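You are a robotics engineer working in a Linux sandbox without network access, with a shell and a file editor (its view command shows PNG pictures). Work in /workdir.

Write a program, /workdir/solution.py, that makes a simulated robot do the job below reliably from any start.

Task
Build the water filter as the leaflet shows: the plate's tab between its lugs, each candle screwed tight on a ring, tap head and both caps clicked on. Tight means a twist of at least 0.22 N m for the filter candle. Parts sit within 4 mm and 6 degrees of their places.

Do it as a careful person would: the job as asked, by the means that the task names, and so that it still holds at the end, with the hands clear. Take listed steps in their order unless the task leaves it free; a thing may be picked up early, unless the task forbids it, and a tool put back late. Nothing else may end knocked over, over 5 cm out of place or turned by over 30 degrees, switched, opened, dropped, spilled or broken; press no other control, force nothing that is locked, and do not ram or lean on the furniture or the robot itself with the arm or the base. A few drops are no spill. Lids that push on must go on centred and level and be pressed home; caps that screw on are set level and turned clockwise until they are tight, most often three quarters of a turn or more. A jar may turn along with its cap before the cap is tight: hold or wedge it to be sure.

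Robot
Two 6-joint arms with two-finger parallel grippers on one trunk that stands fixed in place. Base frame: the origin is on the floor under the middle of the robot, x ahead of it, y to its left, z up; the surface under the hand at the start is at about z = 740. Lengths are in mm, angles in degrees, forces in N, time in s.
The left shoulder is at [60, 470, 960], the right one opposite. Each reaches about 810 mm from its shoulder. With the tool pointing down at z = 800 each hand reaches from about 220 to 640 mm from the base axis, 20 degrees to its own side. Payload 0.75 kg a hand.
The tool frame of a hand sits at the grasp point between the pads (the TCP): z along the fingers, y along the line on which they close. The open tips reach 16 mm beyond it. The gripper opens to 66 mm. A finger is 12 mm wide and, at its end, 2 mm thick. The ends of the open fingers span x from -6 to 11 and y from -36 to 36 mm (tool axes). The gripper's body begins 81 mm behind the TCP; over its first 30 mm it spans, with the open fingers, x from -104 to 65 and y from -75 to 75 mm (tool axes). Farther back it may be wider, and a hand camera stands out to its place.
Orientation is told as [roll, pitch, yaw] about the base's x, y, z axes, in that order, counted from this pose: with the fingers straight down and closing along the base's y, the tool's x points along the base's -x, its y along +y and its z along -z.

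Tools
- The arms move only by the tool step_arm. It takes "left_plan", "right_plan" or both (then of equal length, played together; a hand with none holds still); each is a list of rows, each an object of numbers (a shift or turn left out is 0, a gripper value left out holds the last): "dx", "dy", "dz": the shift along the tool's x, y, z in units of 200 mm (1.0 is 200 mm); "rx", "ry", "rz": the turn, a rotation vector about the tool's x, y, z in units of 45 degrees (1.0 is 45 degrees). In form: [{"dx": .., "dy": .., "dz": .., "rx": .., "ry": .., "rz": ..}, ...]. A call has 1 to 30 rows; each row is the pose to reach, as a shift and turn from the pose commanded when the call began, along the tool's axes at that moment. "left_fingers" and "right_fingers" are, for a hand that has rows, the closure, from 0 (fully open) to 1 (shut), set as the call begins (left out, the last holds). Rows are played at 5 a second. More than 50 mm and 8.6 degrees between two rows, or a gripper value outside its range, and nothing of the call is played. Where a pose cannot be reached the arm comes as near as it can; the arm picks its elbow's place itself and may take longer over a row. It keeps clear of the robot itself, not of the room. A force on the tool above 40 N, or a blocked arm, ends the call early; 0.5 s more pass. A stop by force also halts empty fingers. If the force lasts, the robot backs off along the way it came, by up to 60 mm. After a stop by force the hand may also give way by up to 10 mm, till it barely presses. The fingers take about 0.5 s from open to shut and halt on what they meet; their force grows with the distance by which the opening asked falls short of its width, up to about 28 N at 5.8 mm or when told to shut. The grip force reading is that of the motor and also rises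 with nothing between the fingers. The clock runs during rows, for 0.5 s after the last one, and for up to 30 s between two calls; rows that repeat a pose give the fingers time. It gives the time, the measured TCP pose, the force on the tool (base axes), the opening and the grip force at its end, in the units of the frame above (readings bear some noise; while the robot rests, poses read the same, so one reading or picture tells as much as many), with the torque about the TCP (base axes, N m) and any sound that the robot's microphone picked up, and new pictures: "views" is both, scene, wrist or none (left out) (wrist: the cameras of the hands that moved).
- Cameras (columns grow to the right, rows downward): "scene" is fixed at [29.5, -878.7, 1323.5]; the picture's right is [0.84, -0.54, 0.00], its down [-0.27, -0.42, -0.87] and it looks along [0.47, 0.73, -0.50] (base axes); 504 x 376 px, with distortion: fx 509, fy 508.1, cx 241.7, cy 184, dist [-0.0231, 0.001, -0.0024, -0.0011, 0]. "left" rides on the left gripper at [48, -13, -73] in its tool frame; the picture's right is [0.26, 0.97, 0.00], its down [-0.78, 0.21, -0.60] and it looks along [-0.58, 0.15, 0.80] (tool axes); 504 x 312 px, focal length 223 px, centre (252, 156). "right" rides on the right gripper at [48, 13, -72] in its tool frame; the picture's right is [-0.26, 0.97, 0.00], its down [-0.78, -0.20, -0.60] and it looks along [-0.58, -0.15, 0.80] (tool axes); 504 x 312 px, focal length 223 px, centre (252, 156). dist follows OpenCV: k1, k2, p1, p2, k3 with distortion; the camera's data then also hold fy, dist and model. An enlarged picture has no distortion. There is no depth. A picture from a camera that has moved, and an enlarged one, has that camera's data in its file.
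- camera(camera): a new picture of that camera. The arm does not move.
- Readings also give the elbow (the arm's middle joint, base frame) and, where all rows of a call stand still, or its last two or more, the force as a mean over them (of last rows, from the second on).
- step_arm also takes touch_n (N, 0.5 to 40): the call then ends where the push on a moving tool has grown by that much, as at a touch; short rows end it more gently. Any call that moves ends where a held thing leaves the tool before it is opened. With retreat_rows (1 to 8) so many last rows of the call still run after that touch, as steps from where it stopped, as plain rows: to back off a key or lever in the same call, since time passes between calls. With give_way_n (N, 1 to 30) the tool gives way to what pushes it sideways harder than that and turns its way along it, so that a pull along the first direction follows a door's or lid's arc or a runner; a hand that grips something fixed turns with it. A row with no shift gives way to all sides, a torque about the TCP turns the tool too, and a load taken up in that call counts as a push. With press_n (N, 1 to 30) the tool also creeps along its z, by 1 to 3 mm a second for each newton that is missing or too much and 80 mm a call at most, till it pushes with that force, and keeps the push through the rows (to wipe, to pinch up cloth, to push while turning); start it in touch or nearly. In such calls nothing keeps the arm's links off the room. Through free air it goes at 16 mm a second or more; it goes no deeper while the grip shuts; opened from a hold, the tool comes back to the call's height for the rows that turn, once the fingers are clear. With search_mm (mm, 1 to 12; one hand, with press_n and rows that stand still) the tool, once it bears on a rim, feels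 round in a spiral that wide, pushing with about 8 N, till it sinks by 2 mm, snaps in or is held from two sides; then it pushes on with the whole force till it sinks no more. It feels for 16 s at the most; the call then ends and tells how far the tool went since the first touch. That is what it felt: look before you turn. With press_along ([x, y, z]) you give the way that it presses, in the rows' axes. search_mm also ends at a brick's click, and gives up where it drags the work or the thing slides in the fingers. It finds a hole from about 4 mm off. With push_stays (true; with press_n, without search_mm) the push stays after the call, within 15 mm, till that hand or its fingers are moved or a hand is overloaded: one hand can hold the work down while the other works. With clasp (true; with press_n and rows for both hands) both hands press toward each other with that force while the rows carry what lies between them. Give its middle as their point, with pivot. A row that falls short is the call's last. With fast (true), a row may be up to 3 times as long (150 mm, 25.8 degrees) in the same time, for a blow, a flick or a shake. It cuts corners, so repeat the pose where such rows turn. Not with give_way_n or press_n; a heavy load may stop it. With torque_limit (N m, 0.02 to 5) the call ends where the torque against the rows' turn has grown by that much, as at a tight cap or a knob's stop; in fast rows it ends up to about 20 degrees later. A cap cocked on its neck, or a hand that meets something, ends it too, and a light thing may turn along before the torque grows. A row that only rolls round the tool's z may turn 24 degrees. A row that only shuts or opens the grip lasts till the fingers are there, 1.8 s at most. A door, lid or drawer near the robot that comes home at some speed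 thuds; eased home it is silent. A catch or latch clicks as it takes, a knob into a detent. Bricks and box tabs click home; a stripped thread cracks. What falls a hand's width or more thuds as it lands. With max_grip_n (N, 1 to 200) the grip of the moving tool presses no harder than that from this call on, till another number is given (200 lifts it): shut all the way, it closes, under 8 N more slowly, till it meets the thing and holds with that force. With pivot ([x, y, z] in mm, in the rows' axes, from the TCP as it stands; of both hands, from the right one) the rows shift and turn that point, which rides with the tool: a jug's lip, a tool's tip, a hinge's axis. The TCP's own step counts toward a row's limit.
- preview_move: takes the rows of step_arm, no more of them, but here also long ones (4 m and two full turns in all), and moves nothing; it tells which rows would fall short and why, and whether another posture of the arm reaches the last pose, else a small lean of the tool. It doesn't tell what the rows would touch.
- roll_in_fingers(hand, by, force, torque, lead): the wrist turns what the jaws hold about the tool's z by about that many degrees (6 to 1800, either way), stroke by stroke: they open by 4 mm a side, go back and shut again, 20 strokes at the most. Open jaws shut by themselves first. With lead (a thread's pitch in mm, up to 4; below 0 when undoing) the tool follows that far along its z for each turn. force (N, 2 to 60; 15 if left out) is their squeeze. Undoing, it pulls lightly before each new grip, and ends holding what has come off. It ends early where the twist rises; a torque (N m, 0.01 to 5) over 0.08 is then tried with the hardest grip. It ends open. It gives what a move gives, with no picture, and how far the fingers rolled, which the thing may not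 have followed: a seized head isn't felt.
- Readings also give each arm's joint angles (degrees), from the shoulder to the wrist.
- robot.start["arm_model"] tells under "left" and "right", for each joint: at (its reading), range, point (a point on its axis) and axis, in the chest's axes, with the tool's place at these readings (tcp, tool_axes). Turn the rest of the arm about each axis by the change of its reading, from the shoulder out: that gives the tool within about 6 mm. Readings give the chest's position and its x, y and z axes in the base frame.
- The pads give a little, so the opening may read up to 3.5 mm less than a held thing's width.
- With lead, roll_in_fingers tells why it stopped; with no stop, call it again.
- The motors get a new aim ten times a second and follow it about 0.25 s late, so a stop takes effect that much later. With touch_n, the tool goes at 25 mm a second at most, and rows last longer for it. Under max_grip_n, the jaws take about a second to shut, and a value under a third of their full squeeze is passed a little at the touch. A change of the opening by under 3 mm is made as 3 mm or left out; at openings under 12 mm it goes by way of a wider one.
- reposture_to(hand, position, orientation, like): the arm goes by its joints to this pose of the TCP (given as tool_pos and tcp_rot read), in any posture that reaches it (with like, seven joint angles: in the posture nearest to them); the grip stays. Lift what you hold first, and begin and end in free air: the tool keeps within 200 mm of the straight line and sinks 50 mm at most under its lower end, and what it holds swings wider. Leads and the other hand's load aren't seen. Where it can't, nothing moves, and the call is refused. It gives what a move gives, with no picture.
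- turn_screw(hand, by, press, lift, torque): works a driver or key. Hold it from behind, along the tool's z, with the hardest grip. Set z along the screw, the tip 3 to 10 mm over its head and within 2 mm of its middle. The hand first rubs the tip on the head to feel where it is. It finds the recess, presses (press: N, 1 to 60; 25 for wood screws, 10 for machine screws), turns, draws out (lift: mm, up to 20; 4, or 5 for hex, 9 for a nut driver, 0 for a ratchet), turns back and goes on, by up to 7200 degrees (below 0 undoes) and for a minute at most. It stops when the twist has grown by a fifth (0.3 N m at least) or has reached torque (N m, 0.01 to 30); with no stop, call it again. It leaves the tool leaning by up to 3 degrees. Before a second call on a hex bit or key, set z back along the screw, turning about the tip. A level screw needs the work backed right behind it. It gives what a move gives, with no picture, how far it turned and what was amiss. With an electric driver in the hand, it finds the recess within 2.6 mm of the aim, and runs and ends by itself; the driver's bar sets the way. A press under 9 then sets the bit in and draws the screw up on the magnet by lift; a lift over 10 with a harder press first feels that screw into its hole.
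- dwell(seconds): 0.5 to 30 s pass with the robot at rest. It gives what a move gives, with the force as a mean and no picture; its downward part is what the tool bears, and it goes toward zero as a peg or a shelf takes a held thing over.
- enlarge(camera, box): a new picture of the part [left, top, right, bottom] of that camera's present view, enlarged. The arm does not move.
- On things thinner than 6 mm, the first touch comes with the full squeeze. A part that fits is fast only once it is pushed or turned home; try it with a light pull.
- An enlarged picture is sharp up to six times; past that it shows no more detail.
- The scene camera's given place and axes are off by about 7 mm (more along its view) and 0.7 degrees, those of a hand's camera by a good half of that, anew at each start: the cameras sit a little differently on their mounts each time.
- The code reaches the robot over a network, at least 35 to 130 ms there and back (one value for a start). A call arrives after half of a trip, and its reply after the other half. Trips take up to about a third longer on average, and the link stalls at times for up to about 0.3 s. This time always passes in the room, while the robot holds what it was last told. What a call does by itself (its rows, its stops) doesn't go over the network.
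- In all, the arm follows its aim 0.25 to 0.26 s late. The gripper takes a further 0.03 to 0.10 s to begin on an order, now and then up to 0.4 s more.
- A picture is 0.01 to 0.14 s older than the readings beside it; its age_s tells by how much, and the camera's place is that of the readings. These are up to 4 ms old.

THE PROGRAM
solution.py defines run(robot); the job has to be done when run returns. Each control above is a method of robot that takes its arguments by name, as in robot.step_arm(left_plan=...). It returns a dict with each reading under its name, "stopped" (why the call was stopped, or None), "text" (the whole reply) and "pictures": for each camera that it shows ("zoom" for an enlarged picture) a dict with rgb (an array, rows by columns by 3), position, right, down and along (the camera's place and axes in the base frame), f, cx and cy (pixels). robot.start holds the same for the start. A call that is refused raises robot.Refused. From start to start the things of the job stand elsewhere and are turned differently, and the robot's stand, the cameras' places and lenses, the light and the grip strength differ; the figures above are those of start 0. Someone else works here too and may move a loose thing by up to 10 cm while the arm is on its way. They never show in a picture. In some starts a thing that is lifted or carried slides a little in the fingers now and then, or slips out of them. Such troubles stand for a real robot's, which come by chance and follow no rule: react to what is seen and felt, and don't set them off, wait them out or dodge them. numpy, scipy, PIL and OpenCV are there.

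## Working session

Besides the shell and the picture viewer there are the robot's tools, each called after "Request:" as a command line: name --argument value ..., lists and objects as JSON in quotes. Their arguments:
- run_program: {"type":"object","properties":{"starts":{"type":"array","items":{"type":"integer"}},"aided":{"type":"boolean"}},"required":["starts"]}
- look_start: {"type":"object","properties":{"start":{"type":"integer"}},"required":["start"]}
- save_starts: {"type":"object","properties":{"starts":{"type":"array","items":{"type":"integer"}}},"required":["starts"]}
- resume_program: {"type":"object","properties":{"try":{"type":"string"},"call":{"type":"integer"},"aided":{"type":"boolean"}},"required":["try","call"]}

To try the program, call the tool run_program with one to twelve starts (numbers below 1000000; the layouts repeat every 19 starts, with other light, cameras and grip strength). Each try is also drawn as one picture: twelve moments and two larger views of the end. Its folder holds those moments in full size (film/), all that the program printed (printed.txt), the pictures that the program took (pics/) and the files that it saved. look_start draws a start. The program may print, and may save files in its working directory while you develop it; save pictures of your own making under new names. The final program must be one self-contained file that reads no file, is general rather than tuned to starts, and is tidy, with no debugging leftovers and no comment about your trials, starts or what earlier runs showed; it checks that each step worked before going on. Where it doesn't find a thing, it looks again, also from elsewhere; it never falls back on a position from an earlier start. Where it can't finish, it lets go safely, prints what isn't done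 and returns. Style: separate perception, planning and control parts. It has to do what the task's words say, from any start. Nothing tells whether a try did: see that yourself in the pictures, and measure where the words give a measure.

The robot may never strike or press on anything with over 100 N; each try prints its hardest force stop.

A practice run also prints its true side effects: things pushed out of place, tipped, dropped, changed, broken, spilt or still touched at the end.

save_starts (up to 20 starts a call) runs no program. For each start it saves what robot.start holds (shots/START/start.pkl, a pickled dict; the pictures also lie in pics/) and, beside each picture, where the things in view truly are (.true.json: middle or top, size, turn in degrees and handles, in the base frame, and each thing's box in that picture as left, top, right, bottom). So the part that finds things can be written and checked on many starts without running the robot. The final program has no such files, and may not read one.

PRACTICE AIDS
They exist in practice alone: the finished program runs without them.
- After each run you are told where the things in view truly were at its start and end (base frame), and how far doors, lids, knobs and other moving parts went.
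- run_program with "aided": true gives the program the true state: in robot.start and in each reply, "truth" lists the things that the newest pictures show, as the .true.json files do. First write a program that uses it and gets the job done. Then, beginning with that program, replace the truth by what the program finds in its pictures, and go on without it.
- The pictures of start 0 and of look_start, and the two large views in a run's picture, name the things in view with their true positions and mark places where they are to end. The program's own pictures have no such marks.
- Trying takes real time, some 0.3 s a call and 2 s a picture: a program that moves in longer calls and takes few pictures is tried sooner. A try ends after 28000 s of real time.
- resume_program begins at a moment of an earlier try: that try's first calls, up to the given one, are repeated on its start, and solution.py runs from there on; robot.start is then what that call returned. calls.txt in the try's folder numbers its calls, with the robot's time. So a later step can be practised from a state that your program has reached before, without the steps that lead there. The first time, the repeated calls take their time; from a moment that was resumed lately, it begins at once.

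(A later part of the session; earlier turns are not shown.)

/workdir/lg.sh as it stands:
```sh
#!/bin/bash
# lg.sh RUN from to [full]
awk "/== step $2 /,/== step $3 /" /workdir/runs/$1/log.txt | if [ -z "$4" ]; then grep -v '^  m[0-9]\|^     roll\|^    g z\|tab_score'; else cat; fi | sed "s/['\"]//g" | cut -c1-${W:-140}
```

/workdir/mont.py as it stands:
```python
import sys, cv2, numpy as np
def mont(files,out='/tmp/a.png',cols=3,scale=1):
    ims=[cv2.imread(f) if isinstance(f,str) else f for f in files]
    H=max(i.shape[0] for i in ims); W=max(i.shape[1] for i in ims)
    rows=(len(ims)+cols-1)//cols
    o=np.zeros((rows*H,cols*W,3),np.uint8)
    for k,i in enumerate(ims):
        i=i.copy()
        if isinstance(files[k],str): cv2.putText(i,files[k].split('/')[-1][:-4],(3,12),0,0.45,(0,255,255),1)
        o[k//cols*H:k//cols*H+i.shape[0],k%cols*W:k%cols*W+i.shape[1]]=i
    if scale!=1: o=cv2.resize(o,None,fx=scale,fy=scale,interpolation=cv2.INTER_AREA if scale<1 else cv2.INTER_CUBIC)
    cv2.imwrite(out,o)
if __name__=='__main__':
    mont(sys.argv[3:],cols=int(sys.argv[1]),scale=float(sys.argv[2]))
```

```bash
cd /workdir; python3 mont.py 2 1.4 runs/041_start21/m135*.jpg runs/041_start29/m132*.jpg runs/041_start29/m145*.jpg runs/041_start26/m160*.jpg; for s in 21 29; do ./lg.sh 041_start$s 13 14 1 | grep -v "^    g z\|tab_sc" | head -60; echo; done
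```

```text
== step 13 fitting the barrel call 1008 t 165.0
 > review (barrel, [425.6 -800.4 740.0 lean 0.0 yaw 0.0])
  m243 barrel 0.62/0.82 d [-3.7 -0.8  0.2 -0.2  0.2 -2.3] 0.0s
  m244 barrel 0.57/0.81 d [-0.  -0.1  0.1 -0.1  0.  -3.6] 0.1s
 < next_transfer (right, 1.9, (wall, 90, 0), True) 1s
 > take_hold (right, barrel, (wall, 90, 0), [422.0 -800.9 740.1 lean 0.1 yaw -4.0], call, 1011)
  m245 barrel 0.67/0.48 d [ 0.1 -0.1  0.3 -0.2 -0.2  0. ] 0.1s
  m246 barrel 0.56/0.37 d [-0.1 -0.3  0.7 -0.2  0.1  0. ] 0.0s
 < take_hold (open, 1.0) 1s
  m247 hand barrel 0.52/0.30 d [-4.7 -0.7 -2.8 -1.3  0.9  1.5] 0.1s
  m248 hand barrel 0.67/0.30 d [-4.4  1.2 -1.6 -0.6  1.3  1.3] 0.1s
  m249 hand barrel 0.66/0.27 d [-0.4  0.6  0.2  0.4  0.2 -0.1] 0.1s
  m250 plate 0.55/0.22 d [-2.   1.4 -0.4  0.   0.  -0. ] 0.1s
  m251 hand barrel 0.60/0.05 d [-0.4  0.6 -0.2  0.3  0.2  0. ] 0.1s
 < lower 9.6 0s
  m252 hand barrel 0.67/0.30 d [ 0.5 -0.7  0.2 -0.1 -0.3 -0.2] 0.1s
  m253 hand barrel 0.66/0.26 d [-0.4  0.3  0.1  0.3  0.2 -0.1] 0.1s
  m254 hand barrel 0.51/0.04 d [-0.4  0.3 -0.5  0.1  0.2  0.1] 0.0s
 < lower 4.9 0s
  m255 hand barrel 0.71/0.29 d [ 2.6 -6.1  0.3 -3.1 -1.3  0.1] 0.1s
  m256 hand barrel 0.60/0.27 d [-0.4  0.3 -0.7  0.   0.1  0.1] 0.1s
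  m257 plate 0.61/0.23 d [ 0.1  0.1 -0.1 -0.   0.   0. ] 0.1s
  m258 hand barrel 0.52/0.05 d [-0.   0.1 -1.   0.2  0.  -0.1] 0.1s
 < lower 3.3 0s
  m259 barrel 0.48/0.37 d [ 4.9 -5.8  6.2  0.5 -1.6  0. ] 0.1s
  m260 barrel 0.48/0.41 d [-1.4  4.4  0.5 -1.3 -0.4 -0. ] 0.0s
 < sits_well (SEATED, barrel, False, False, [-3.0 -7.4 6.4 lean 2.1 yaw -120.5]) 0s
While fitting the barrel: the barrel does not sit right.
 > review (barrel, [441.2 -520.6 939.0 lean 2.0 yaw -39.2])
  m261 barrel 0.56/0.47 d [ 0.7  0.2  0.3 -0.9 -1.6 -0.3] 0.0s
 < next_transfer (right, 2.4, (wall, -90, 0), True) 1s
 > take_hold (right, barrel, (wall, -90, 0), [442.0 -520.5 939.2 lean 3.6 yaw -40.0], call, 1083)
  m262 barrel 0.78/0.35 d [-0.2 -0.1  1.6 -1.3 -0.6 -0. ] 0.1s
 < take_hold (open, 2.1) 1s
  m263 hand barrel 0.66/0.14 d [ 0.3  2.1 -2.4  1.1 -0.7 -0.5] 0.1s
While fitting the barrel: the right arm has no free way.
 > put_away right
 > set_down (right, [385.4 -769.3 740.0 lean 0.0 yaw 0.0])
  m264 hand barrel 0.52/0.27 d [ 3.6  0.8 -3.   0.3 -2.  -0.2] 0.1s
 < lower -0.5 0s
 > review (barrel, [389.2 -771.6 740.0 lean 0.0 yaw -75.3])
  m265 barrel 0.63/0.83 d [-2.5  1.6 -0.1 -0.1 -0.  -1.5] 0.1s
  m266 barrel 0.61/0.82 d [-0.3  0.  -0.1 -0.   0.1 -2.3] 0.1s
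 < next_transfer (right, 1.5, (wall, 90, 0), True) 1s
 > take_hold (right, barrel, (wall, 90, 0), [386.7 -769.8 740.0 lean 0.0 yaw -79.9], call, 1109)
  m267 barrel 0.69/0.47 d [ 0.1 -0.4  0.3 -0.2 -0.1  0. ] 0.0s
  m268 barrel 0.61/0.38 d [-0.1  0.   0.6 -0.   0.1 -0. ] 0.1s
 < take_hold (open, 1.0) 1s
  m269 hand barrel 0.45/0.30 d [-2.4 -3.5 -1.4 -1.3  1.3 -0.3] 0.1s
  m270 hand barrel 0.58/0.31 d [-2.6 -3.6 -1.3 -1.2  1.4 -0.5] 0.1s
  m271 hand barrel 0.61/0.28 d [-0.3  0.1 -0.4  0.1  0.2 -0.1] 0.1s
  m272 plate 0.52/0.23 d [ 0.  -0.4  0.1  0.   0.  -0. ] 0.2s
  m273 hand barrel 0.39/0.08 d [ 0.5 -0.8  0.9 -0.3 -0.3 -0.1] 0.0s
 < lower 9.4 0s
  m274 hand barrel 0.59/0.31 d [ 1.2 -1.7  1.5 -0.6 -0.6 -0.1] 0.1s
  m275 hand barrel 0.66/0.27 d [-0.5  0.3 -0.7  0.1  0.2  0. ] 0.0s
  m276 plate 0.50/0.22 d [ 0.4 -0.2 -0.5  0.1  0.1 -0. ] 0.1s
  m277 hand barrel 0.50/0.07 d [ 1.5  0.   0.5  0.1 -0.7 -0.1] 0.1s
 < lower 11.0 0s
  m278 hand barrel 0.62/0.30 d [ 0.5 -0.1  0.8  0.  -0.2 -0.1] 0.0s

== step 13 fitting the barrel call 1022 t 181.0
 > review (barrel, [518.1 -765.5 740.0 lean 0.0 yaw -105.0])
  m246 barrel 0.55/0.79 d [ 0.7  0.  -0.2 -0.2 -0.1  0.3] 0.1s
  m247 barrel 0.53/0.79 d [-0.2  0.1 -0.1  0.   0.1 -2.3] 0.1s
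 < next_transfer (right, 3.0, (wall, 90, 0), True) 1s
 > take_hold (right, barrel, (wall, 90, 0), [518.6 -765.2 739.9 lean 0.1 yaw -103.8], call, 1025)
  m248 barrel 0.63/0.48 d [ 0.4 -0.4 -0.  -0.3 -0.  -0. ] 0.1s
  m249 barrel 0.60/0.39 d [ 0.1 -0.1 -0.  -0.1 -0.1  0. ] 0.1s
 < take_hold (open, 0.8) 1s
  m250 hand barrel 0.43/0.21 d [-2.7 -4.9 -3.2 -0.9  1.6 -1.3] 0.1s
  m251 hand barrel 0.41/0.21 d [-2.5 -3.  -1.9  0.   1.5 -1.3] 0.5s
  m252 hand barrel 0.54/0.21 d [-1.5 -4.4 -1.5 -0.8  1.5 -1.3] 0.1s
  m253 hand barrel 0.71/0.20 d [ 3.9 -2.4 -1.7 -1.  -2.3  0.4] 0.1s
  m254 hand barrel 0.49/0.21 d [-1.6 -4.2 -1.9 -1.2  1.2 -0.8] 0.0s
  m255 hand barrel 0.57/0.21 d [-0.3 -4.7 -1.4 -1.1  1.3 -1.4] 0.0s
  m256 hand barrel 0.63/0.15 d [-0.5 -0.6 -1.4 -0.5  0.2  0.1] 0.1s
  m257 plate 0.47/0.22 d [-0.1 -0.4 -0.4  0.  -0.1  0.1] 0.1s
  m258 hand barrel 0.43/0.11 d [ 3.4  1.5  0.7  1.  -1.5 -0.2] 0.1s
 < lower 2.1 0s
  m259 barrel 0.48/0.40 d [  6.7 -10.5   5.5  -2.4  -0.9  -0. ] 0.1s
  m260 barrel 0.59/0.36 d [ 2.1  6.6  0.2  1.7 -2.2  0.3] 0.1s
 < sits_well (SEATED, barrel, False, False, [-0.8 -11.0 6.5 lean 2.9 yaw 175.2]) 0s
While fitting the barrel: the barrel does not sit right.
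 > review (barrel, [451.6 -530.8 938.9 lean 2.7 yaw -121.7])
  m261 barrel 0.55/0.37 d [ 0.   0.  -0.5 -1.4 -0.5 -0. ] 0.1s
 < next_transfer (right, 3.5, (wall, -90, 0), True) 1s
 > take_hold (right, barrel, (wall, -90, 0), [451.8 -531.0 938.3 lean 4.2 yaw -121.7], call, 1072)
  m262 barrel 0.76/0.33 d [-1.4  0.8  1.8  0.9 -0.9  0.1] 0.1s
 < take_hold (open, 1.5) 1s
  m263 hand barrel 0.52/0.11 d [-3.1  1.7 -0.4  0.9  1.7  0.2] 0.1s
  m264 hand barrel 0.56/0.26 d [ 0.2 -2.4  1.5 -0.6  0.1 -0.5] 0.0s
  m265 hand barrel 0.57/0.23 d [-0.8 -1.1 -0.5  0.   0.4 -0.4] 0.1s
  m266 plate 0.44/0.30 d [ 0.1 -0.6 -0.6  0.  -0.1 -1. ] 0.2s
  m267 hand barrel 0.48/0.03 d [ 0.   1.9  0.7  0.9 -0.1 -0.1] 0.1s
 < lower 6.4 0s
  m268 hand barrel 0.63/0.30 d [  1.9 -13.4   0.7  -3.7  -0.6  -2.6] 0.1s
  m269 hand barrel 0.50/0.24 d [-0.6 -1.1 -0.7  0.5  0.1 -0.8] 0.1s
  m270 plate 0.43/0.24 d [ 0.1 -0.1 -0.3 -0.   0.1  0. ] 0.1s
  m271 hand barrel 0.65/0.06 d [-0.2 -0.4  1.  -0.1 -0.  -0.2] 0.2s
 < lower 5.9 0s
  m272 hand barrel 0.67/0.33 d [ 1.5 -8.2  0.9 -3.8 -0.8 -0.2] 0.1s
  m273 hand barrel 0.51/0.30 d [-0.3 -0.2 -0.9 -0.   0.2  0. ] 0.1s
  m274 hand barrel 0.48/0.04 d [-0.   1.8 -0.7  0.7  0.1  0.2] 0.0s
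 < lower 3.2 0s
  m275 barrel 0.53/0.37 d [ 1.7 -5.9  1.7 -2.5 -0.6 -0.7] 0.0s
  m276 barrel 0.77/0.36 d [ 0.7  1.6  4.3 -0.6 -1.1 -0. ] 0.1s
 < sits_well (SEATED, barrel, False, False, [-0.1 -3.3 3.4 lean 2.4 yaw -103.8]) 0s
While fitting the barrel: the barrel does not sit right.
 > review (barrel, [445.1 -527.5 935.6 lean 2.3 yaw -41.7])
  m277 barrel 0.71/0.36 d [-0.5 -0.7  2.9 -1.2 -0.3 -0.1] 0.1s
 < next_transfer (right, 3.3, (wall, 90, 0), True) 1s
 > take_hold (right, barrel, (wall, 90, 0), [444.6 -528.2 938.3 lean 3.5 yaw -41.9], call, 1144)
  m278 barrel 0.73/0.17 d [ 0.3 -0.3  0.3 -0.3 -0.1 -0. ] 0.1s
 < take_hold (open, 0.8) 0s
  m279 hand barrel 0.53/0.04 d [-3.1  0.9 -1.7  0.1  1.1  0.4] 0.1s
While fitting the barrel: the right arm has no free way.
 > put_away right
 > set_down (right, [383.9 -777.1 740.0 lean 0.0 yaw 0.0])
  m280 hand barrel 0.41/0.21 d [-3.4  1.1 -2.   0.1  1.2  0.5] 0.1s
  m281 hand barrel 0.43/0.23 d [ 0.1  0.4 -7.6  0.2 -0.1  0. ] 0.4s
```

View /tmp/a.png

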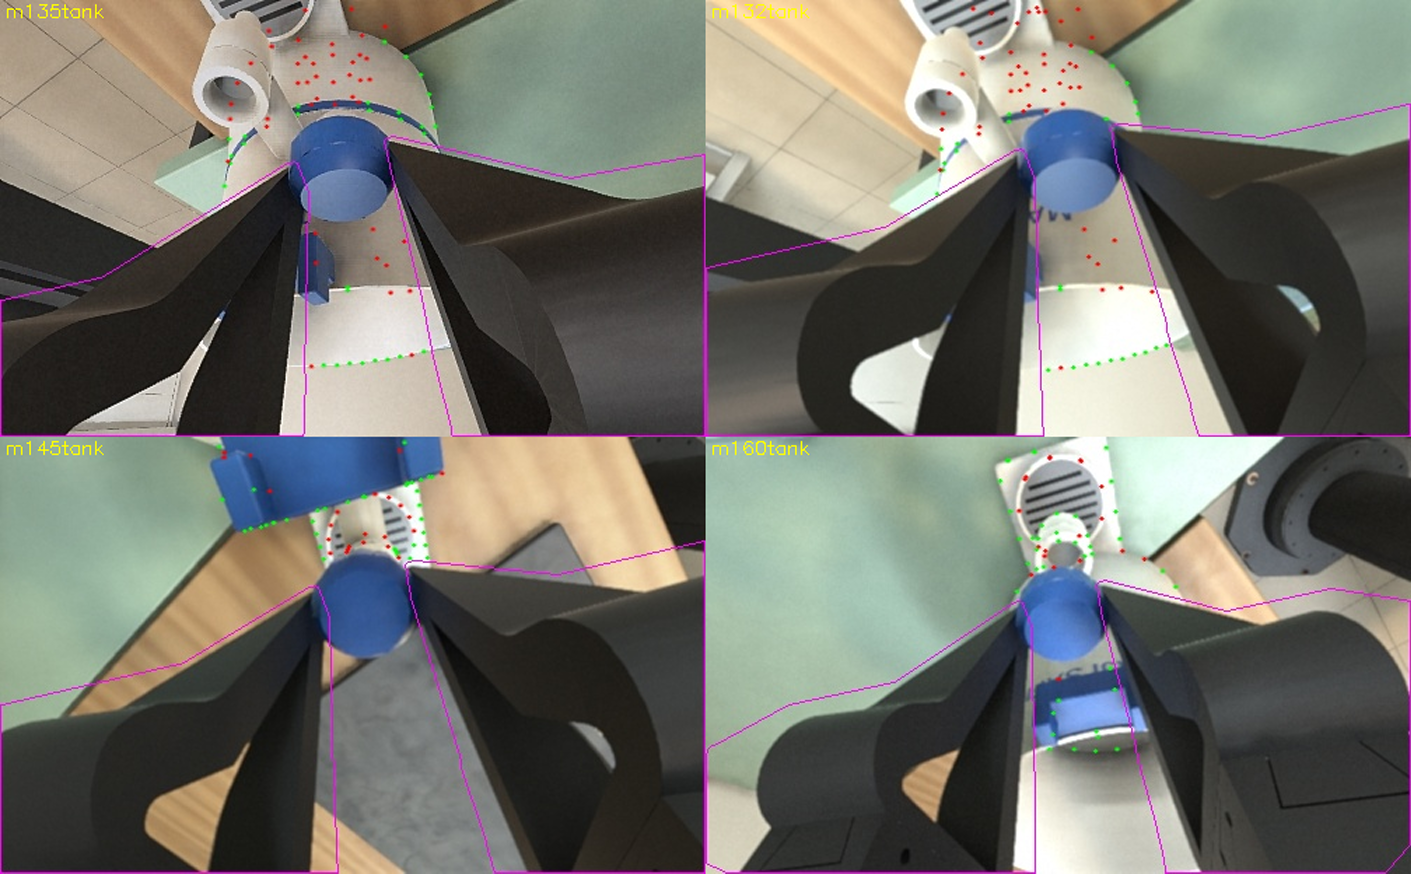

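```bash
cd /workdir; ./lg.sh 041_start21 3 4 1 | grep -A100 next_drag | cut -c1-150 | tail -62; ./lg.sh 041_start21 4 5 1 | grep identify
```

```text
  m96 tank 0.57/0.90 d [-0.3  0.4  0.2  0.  -0.   0. ] 0.1s
  m97 plate 0.56/0.82 d [-2.2 -0.4  0.  -0.   0.  -0.1] 0.1s
 < next_drag (left, (wall, 90, 52), 7, [625.7 -12.8 752.0 lean 0.0 yaw 121.5]) 0s
 > take_hold (left, tank, (wall, 90, 52), [605.3 58.9 752.2 lean 0.0 yaw 125.0], call, 317)
  m98 tank 0.61/0.45 d [ 1.6 -2.6 -0.6 -0.2 -0.1 -0.2] 0.1s
 < take_hold (open, 5.0) 0s
    heave miss [-1.1 -1.9  0.7 -0.6  0.6  0.6] F [-23.2  19.8  -2. ] el 56 open 5.0 true slip (array([-6. ,  6.8,  0.5,  6.8]), 0)
  m99 hand tank 0.01/0.02 d [-0. -0. -0. -0.  0.  0.] 0.1s
    heave miss [-2.2 -4.   1.1 -0.4  1.   0.7] F [-26.   23.1  -4.2] el 44 open 5.0 true slip (array([-5. ,  6.5,  0.3,  7.1]), 1)
  m100 hand tank 0.00/0.02 d [ 0.1  0.1  0.1  0.  -0.  -0. ] 0.1s
    g z 922.6 miss [-1.6 -1.1  5.9 -1.2  0.9  0.7] F [ 13.9 -11.4  13. ] 
 < lower 0.2 0s
 > review (tank, [619.8 -18.9 752.0 lean 0.0 yaw 122.7])
  m101 tank 0.45/0.90 d [-3.  15.2  1.  -0.1 -0.1  1.3] 0.1s
  m102 tank 0.61/0.88 d [-0.4  0.1  0.2 -0.  -0.   6.5] 0.1s
 < next_drag (right, (wall, 90, 52), 53, [448.9 -517.6 752.0 lean 0.0 yaw 69.0]) 0s
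 > take_hold (right, tank, (wall, 90, 52), [616.9 -3.8 752.2 lean 0.0 yaw 124.0], call, 339)
  m103 tank 0.55/0.22 d [ 1.5 -0.  -0.6 -0.  -0.2  0. ] 0.1s
 < take_hold (open, 4.5) 0s
    heave miss [ 3.6 -6.1  3.1  0.3 -0.4 -1.2] F [16.6 19.9  0.3] el 62 open 4.5 true slip (array([-12.1,  -5.8,  -4.4,  13.7]), 2)
  m104 hand tank 0.11/0.04 d [-0.  -0.1 -0.  -0.   0.1 -0.1] 0.1s
    heave miss [ 1.4 -4.4  2.8  0.8 -0.  -1.4] F [18.  17.2  0. ] el 70 open 4.2 true slip (array([-10.4,  -3.3,  -6.9,  12.3]), 4)
  m105 hand tank 0.03/0.04 d [-0.1 -0.  -0.  -0.  -0.   0. ] 0.1s
    heave miss [ 1.1 -5.8  2.8  0.3 -0.1 -1.1] F [16.2 15.  -0.1] el 75 open 4.2 true slip (array([-9.5, -1.5, -5.3, 12.4]), 4)
  m106 hand tank 0.06/0.04 d [ 0.6 -0.  -0.  -0.   0.3 -0.6] 0.1s
    heave miss [ 1.5 -5.7  3.   0.1 -0.1 -0.8] F [15.9 16.  -0.2] el 80 open 4.2 true slip (array([-9.8, -0.4, -5.2, 13.1]), 4)
  m107 hand tank 0.08/0.04 d [ 0.2 -0.2 -0.1 -0.   0.3 -0.5] 0.1s
    heave miss [ 0.8 -5.2  3.   0.1 -0.2 -1.1] F [14.2 13.6 -0.4] el 86 open 4.2 true slip (array([-10.4,  -1.2,  -5.2,  12.4]), 4)
  m108 hand tank 0.06/0.04 d [ 1.3  0.2  0.2  0.1 -0.  -0.5] 0.1s
    heave miss [ 0.2 -5.1  3.   0.1 -0.3 -1.1] F [13.2 12.   0.3] el 91 open 4.2 true slip (array([-11.3,  -1.1,  -5.1,  12.4]), 4)
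  m109 hand tank 0.09/0.04 d [ 1.9  0.5  0.3  0.2 -0.3 -0.4] 0.1s
    heave miss [-0.9 -6.6  2.2  0.3 -0.3 -1.1] F [15.5 10.4  1. ] el 95 open 4.2 true slip (array([-11. ,  -1.4,  -5.7,  12.4]), 4)
  m110 hand tank 0.06/0.04 d [-0.3 -0.3 -0.2 -0.1  0.4 -0.4] 0.1s
    heave miss [-1.6 -9.8 -2.1  0.3  0.2 -1.6] F [16.4  8.8 -1.7] el 99 open 4.3 true slip (array([-10.1,  -0. ,  -6.3,  12.9]), 4)
  m111 hand tank 0.07/0.04 d [ 1.1  0.2  0.1  0.1 -0.  -0.4] 0.1s
    heave miss [-1.8 -6.  -4.4  0.3  0.4 -1.3] F [17.3  3.1 -4. ] el 108 open 4.3 true slip (array([-10.5,   0.4,  -5.8,  12.6]), 4)
  m112 hand tank 0.05/0.04 d [ 1.8  0.2  0.3  0.2 -0.3 -0.5] 0.1s
    heave miss [-3.8 -2.9 -5.1  0.2  0.6 -1.1] F [15.1  2.7 -5.1] el 116 open 4.3 true slip (array([-8.2,  2.6, -4.7, 12.6]), 4)
  m113 hand tank 0.07/0.04 d [-0.4 -0.2 -0.2  0.1  0.4 -0.4] 0.1s
    heave miss [-6.  -4.2 -6.9  0.4  0.8 -1.4] F [14.1  5.7 -4.6] el 123 open 4.3 true slip (array([-6.3,  3.7, -4.7, 12.3]), 4)
  m114 hand tank 0.08/0.04 d [ 0.8 -0.4  0.1  0.  -0.1 -0.3] 0.1s
    heave miss [-7.3 -6.  -5.9  0.   1.1 -1.6] F [13.5  6.3 -5.2] el 132 open 4.3 true slip (array([-6.8,  4.4, -3. , 12.4]), 3)
  m115 hand tank 0.07/0.04 d [-1.5  0.3 -0.4  0.2  0.7 -0.2] 0.1s
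    heave miss [-6.8 -3.9 -7.   0.1  0.9 -1.5] F [13.7  5.7 -4.8] el 141 open 4.3 true slip (array([-10.1,   1.1,  -4.2,  13.2]), 0)
  m116 hand tank 0.07/0.04 d [ 2.1 -0.8  0.4 -0.1 -0.5 -0.3] 0.1s
    heave miss [-6.4 -3.7 -5.4  0.2  0.9 -1.2] F [13.6  6.4 -5.6] el 143 open 4.2 true slip (array([-10.3,   0.8,  -6. ,  13. ]), 1)
  m117 hand tank 0.09/0.04 d [ 1.2 -0.6  0.2  0.  -0.2 -0.4] 0.1s
    g z 914.1 miss [-3.  -1.4 -0.2  0.3  0.1 -0.1] F [-0.1 -2.  12.1] 
    g z 913.5 miss [-2.  -1.7  1.7 -0.1  0.  -0.3] F [-14.1  -4.1  12.9] 
    g z 913.8 miss [-1.3 -2.1  4.5 -0.4 -0.3 -0.3] F [-8.6  3.3 19.6] 
 < lower 3.4 0s
 > review (tank, [443.3 -526.1 740.0 lean 0.0 yaw 67.4])
  m118 tank 0.40/0.98 d [-9.4  9.5 -0.9 -0.3 -0.   0.8] 0.1s
  m119 tank 0.40/0.98 d [ 0.3 -0.4  0.1 -0.  -0.   1.8] 0.1s
  m120 barrel 0.46/0.77 d [-5.5  1.7 -0.   0.   0.  -0.3] 0.1s
  m121 candle 0.70/0.61 d [-17.2  -6.2   0.   -0.   -0.    0. ] 0.1s
  m122 candle 0.69/0.81 d [-2.6 -2.   0.  -0.  -0.  -0. ] 0.1s
  m123 candle 0.63/1.00 d [-2.4  0.1  0.   0.   0.  -0. ] 0.1s
  m124 tank 0.49/0.89 d [ 0.9 -0.2  0.  -0.1  0.  -3.9] 0.1s
  m125 tank 0.37/0.91 d [ 0.4 -0.7 -0.1 -0.2 -0.  -1.5] 0.1s
  m126 tank 0.58/1.00 d [-0.9  0.  -0.4  0.  -0.  -0.8] 0.1s
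== step 4 fitting the tap head call 407 t 108.0
 < identify (tank, True, 1, [430.9 -512.3 740.0 lean 0.0 yaw 80.0], [434.5 -515.9 739.9 lean 0.1 yaw 81.4]) 1s
```

```bash
cd /workdir; for s in 21 26 29; do W=170 ./lg.sh 041_start$s 3 4 1 | grep -A5 "next_drag" | grep "next_drag\|heave\|hand" | sed 's/heave miss.*F/F/'; echo; done;  W=170 ./lg.sh 041_start26 3 4 1 | grep "heave" | sed 's/heave miss.*F/F/' | tail -18
```

```text
 < next_drag (left, (wall, -90, 45), 8, [615.1 56.9 752.0 lean 0.0 yaw 130.1]) 0s
    F [-21.8  11.5  -2.5] el 69 open 4.5 true slip (array([-8.2,  1.8,  1.9, -4.1]), 0)
  m93 hand tank 0.12/0.02 d [-1.9  1.6 -0.4  0.4  0.1 -0.7] 0.1s
 < next_drag (left, (wall, 90, 52), 7, [625.7 -12.8 752.0 lean 0.0 yaw 121.5]) 0s
    F [-23.2  19.8  -2. ] el 56 open 5.0 true slip (array([-6. ,  6.8,  0.5,  6.8]), 0)
  m99 hand tank 0.01/0.02 d [-0. -0. -0. -0.  0.  0.] 0.1s
 < next_drag (right, (wall, 90, 52), 53, [448.9 -517.6 752.0 lean 0.0 yaw 69.0]) 0s
    F [16.6 19.9  0.3] el 62 open 4.5 true slip (array([-12.1,  -5.8,  -4.4,  13.7]), 2)
  m104 hand tank 0.11/0.04 d [-0.  -0.1 -0.  -0.   0.1 -0.1] 0.1s

 < next_drag (left, (wall, -90, 52), 5, [615.8 -22.3 752.0 lean 0.0 yaw 170.7]) 0s
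    F [-20.9  24.1  -1.1] el 51 open 4.8 true slip (array([-10.3,  16. ,  -5.7,  -7.6]), 2)
  m107 hand tank 0.06/0.01 d [-1.3  1.4 -0.3  0.4  0.3 -0.2] 0.1s
 < next_drag (right, (wall, 90, 52), 33, [674.4 -340.6 752.0 lean 0.0 yaw 121.7]) 0s
    F [20.6 16.  -7.3] el 64 open 5.5 true slip (array([-8.6,  6.9, -1. , -1.7]), 2)
  m113 hand tank 0.31/0.02 d [ 2.8  3.7  1.2  1.  -0.4 -0.8] 0.1s
 < next_drag (right, (wall, 90, -30), 37, [449.4 -507.6 752.0 lean 0.0 yaw -118.3]) 1s
    F [-16.1   2.4  -2.5] el 71 open 2.7 true slip (array([ 2.5, 10. , -5. , -0.1]), 3)

 < next_drag (left, (wall, -90, 45), 8, [620.4 22.9 752.0 lean 0.0 yaw 136.1]) 0s
    F [-20.9  10.6   1.1] el 68 open 3.6 true slip (array([ 0.5,  9.6, -5.1, -3.8]), 2)
  m83 hand tank 0.19/0.03 d [-2.3  3.  -0.9  0.9  0.4 -0.7] 0.1s
 < next_drag (left, (wall, 90, 52), 4, [623.9 -17.1 752.0 lean 0.0 yaw 135.0]) 0s
    F [-23.7  26.7  -3.5] el 44 open 4.8 true slip (array([-1.5, 13.5,  1.5,  7.6]), 1)
  m89 hand tank 0.00/0.03 d [-0.2 -0.1 -0.1 -0.   0.1  0. ] 0.1s
 < next_drag (right, (wall, 90, 52), 54, [433.9 -517.1 752.0 lean 0.0 yaw 60.0]) 0s
    F [21.1 20.  -6.4] el 59 open 5.0 true slip (array([-0.8,  2.6, -2.9, 16.1]), 3)
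  m94 hand tank 0.06/0.03 d [-1.6 -2.2 -0.6 -0.6  0.2  0.5] 0.1s

    F [19.8 13.6 -6.6] el 73 open 5.3 true slip (array([-7.1,  7.1, -2.8, -2.3]), 2)
    F [-15.5  -7.5  -0.6] el 74 open 5.2 true slip (array([-4.6, 11.3, -1.8, -2.9]), 3)
    F [16.1 16.  -3.6] el 75 open 5.5 true slip (array([-6.8,  9.9, -1.3, -2.1]), 1)
    F [17.2 14.5 -4.7] el 78 open 5.5 true slip (array([-7.7,  9.4, -1. , -1.9]), 0)
    F [19.5 12.8 -5.5] el 83 open 5.5 true slip (array([-6.3,  9.5, -0.7, -1.8]), 0)
    F [17.1 10.8 -4.6] el 87 open 5.5 true slip (array([-6.4, 10. , -1.3, -2. ]), 1)
    F [15.9  8.8 -6.5] el 90 open 5.5 true slip (array([-5.8,  9.5, -1. , -1.9]), 1)
    F [17.2  8.4 -5.3] el 90 open 5.5 true slip (array([-5.6, 10.4, -0.7, -2. ]), 1)
    F [-16.1   2.4  -2.5] el 71 open 2.7 true slip (array([ 2.5, 10. , -5. , -0.1]), 3)
    F [-19.1   4.2  -4.5] el 69 open 2.5 true slip (array([ 4.9, 13.3, -8.4,  0.4]), 4)
    F [-22.    9.3  -2.7] el 65 open 2.7 true slip (array([  5.3,  15.4, -16. ,  -0.2]), 7)
    F [-28.3  11.5  -4.2] el 42 open 2.1 true slip (array([  3.7,  20.3, -17.8,   2. ]), 9)
    F [31.6 -7.2 -4.8] el 51 open 1.8 true slip (array([ 6.6, 23.8, -8. ,  4.9]), 9)
    F [25.1 -7.4 -6.9] el 68 open 2.0 true slip (array([ 8.1, 19.6, -7.7,  4.2]), 8)
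    F [-17.5   8.   -6.9] el 68 open 2.2 true slip (array([  4.5,  14.3, -11.5,   1.2]), 6)
    F [-19.9   5.4  -7.4] el 62 open 2.8 true slip (array([  6.8,   6.2, -12.1,  -1.4]), 4)
    F [26.  -7.  -5.3] el 62 open 3.1 true slip (array([  9.7,   1.8, -11.4,  -2.4]), 3)
    F [26.2 -4.1 -6.9] el 64 open 2.9 true slip (array([10.7,  4.9, -8.6, -1.2]), 3)
```

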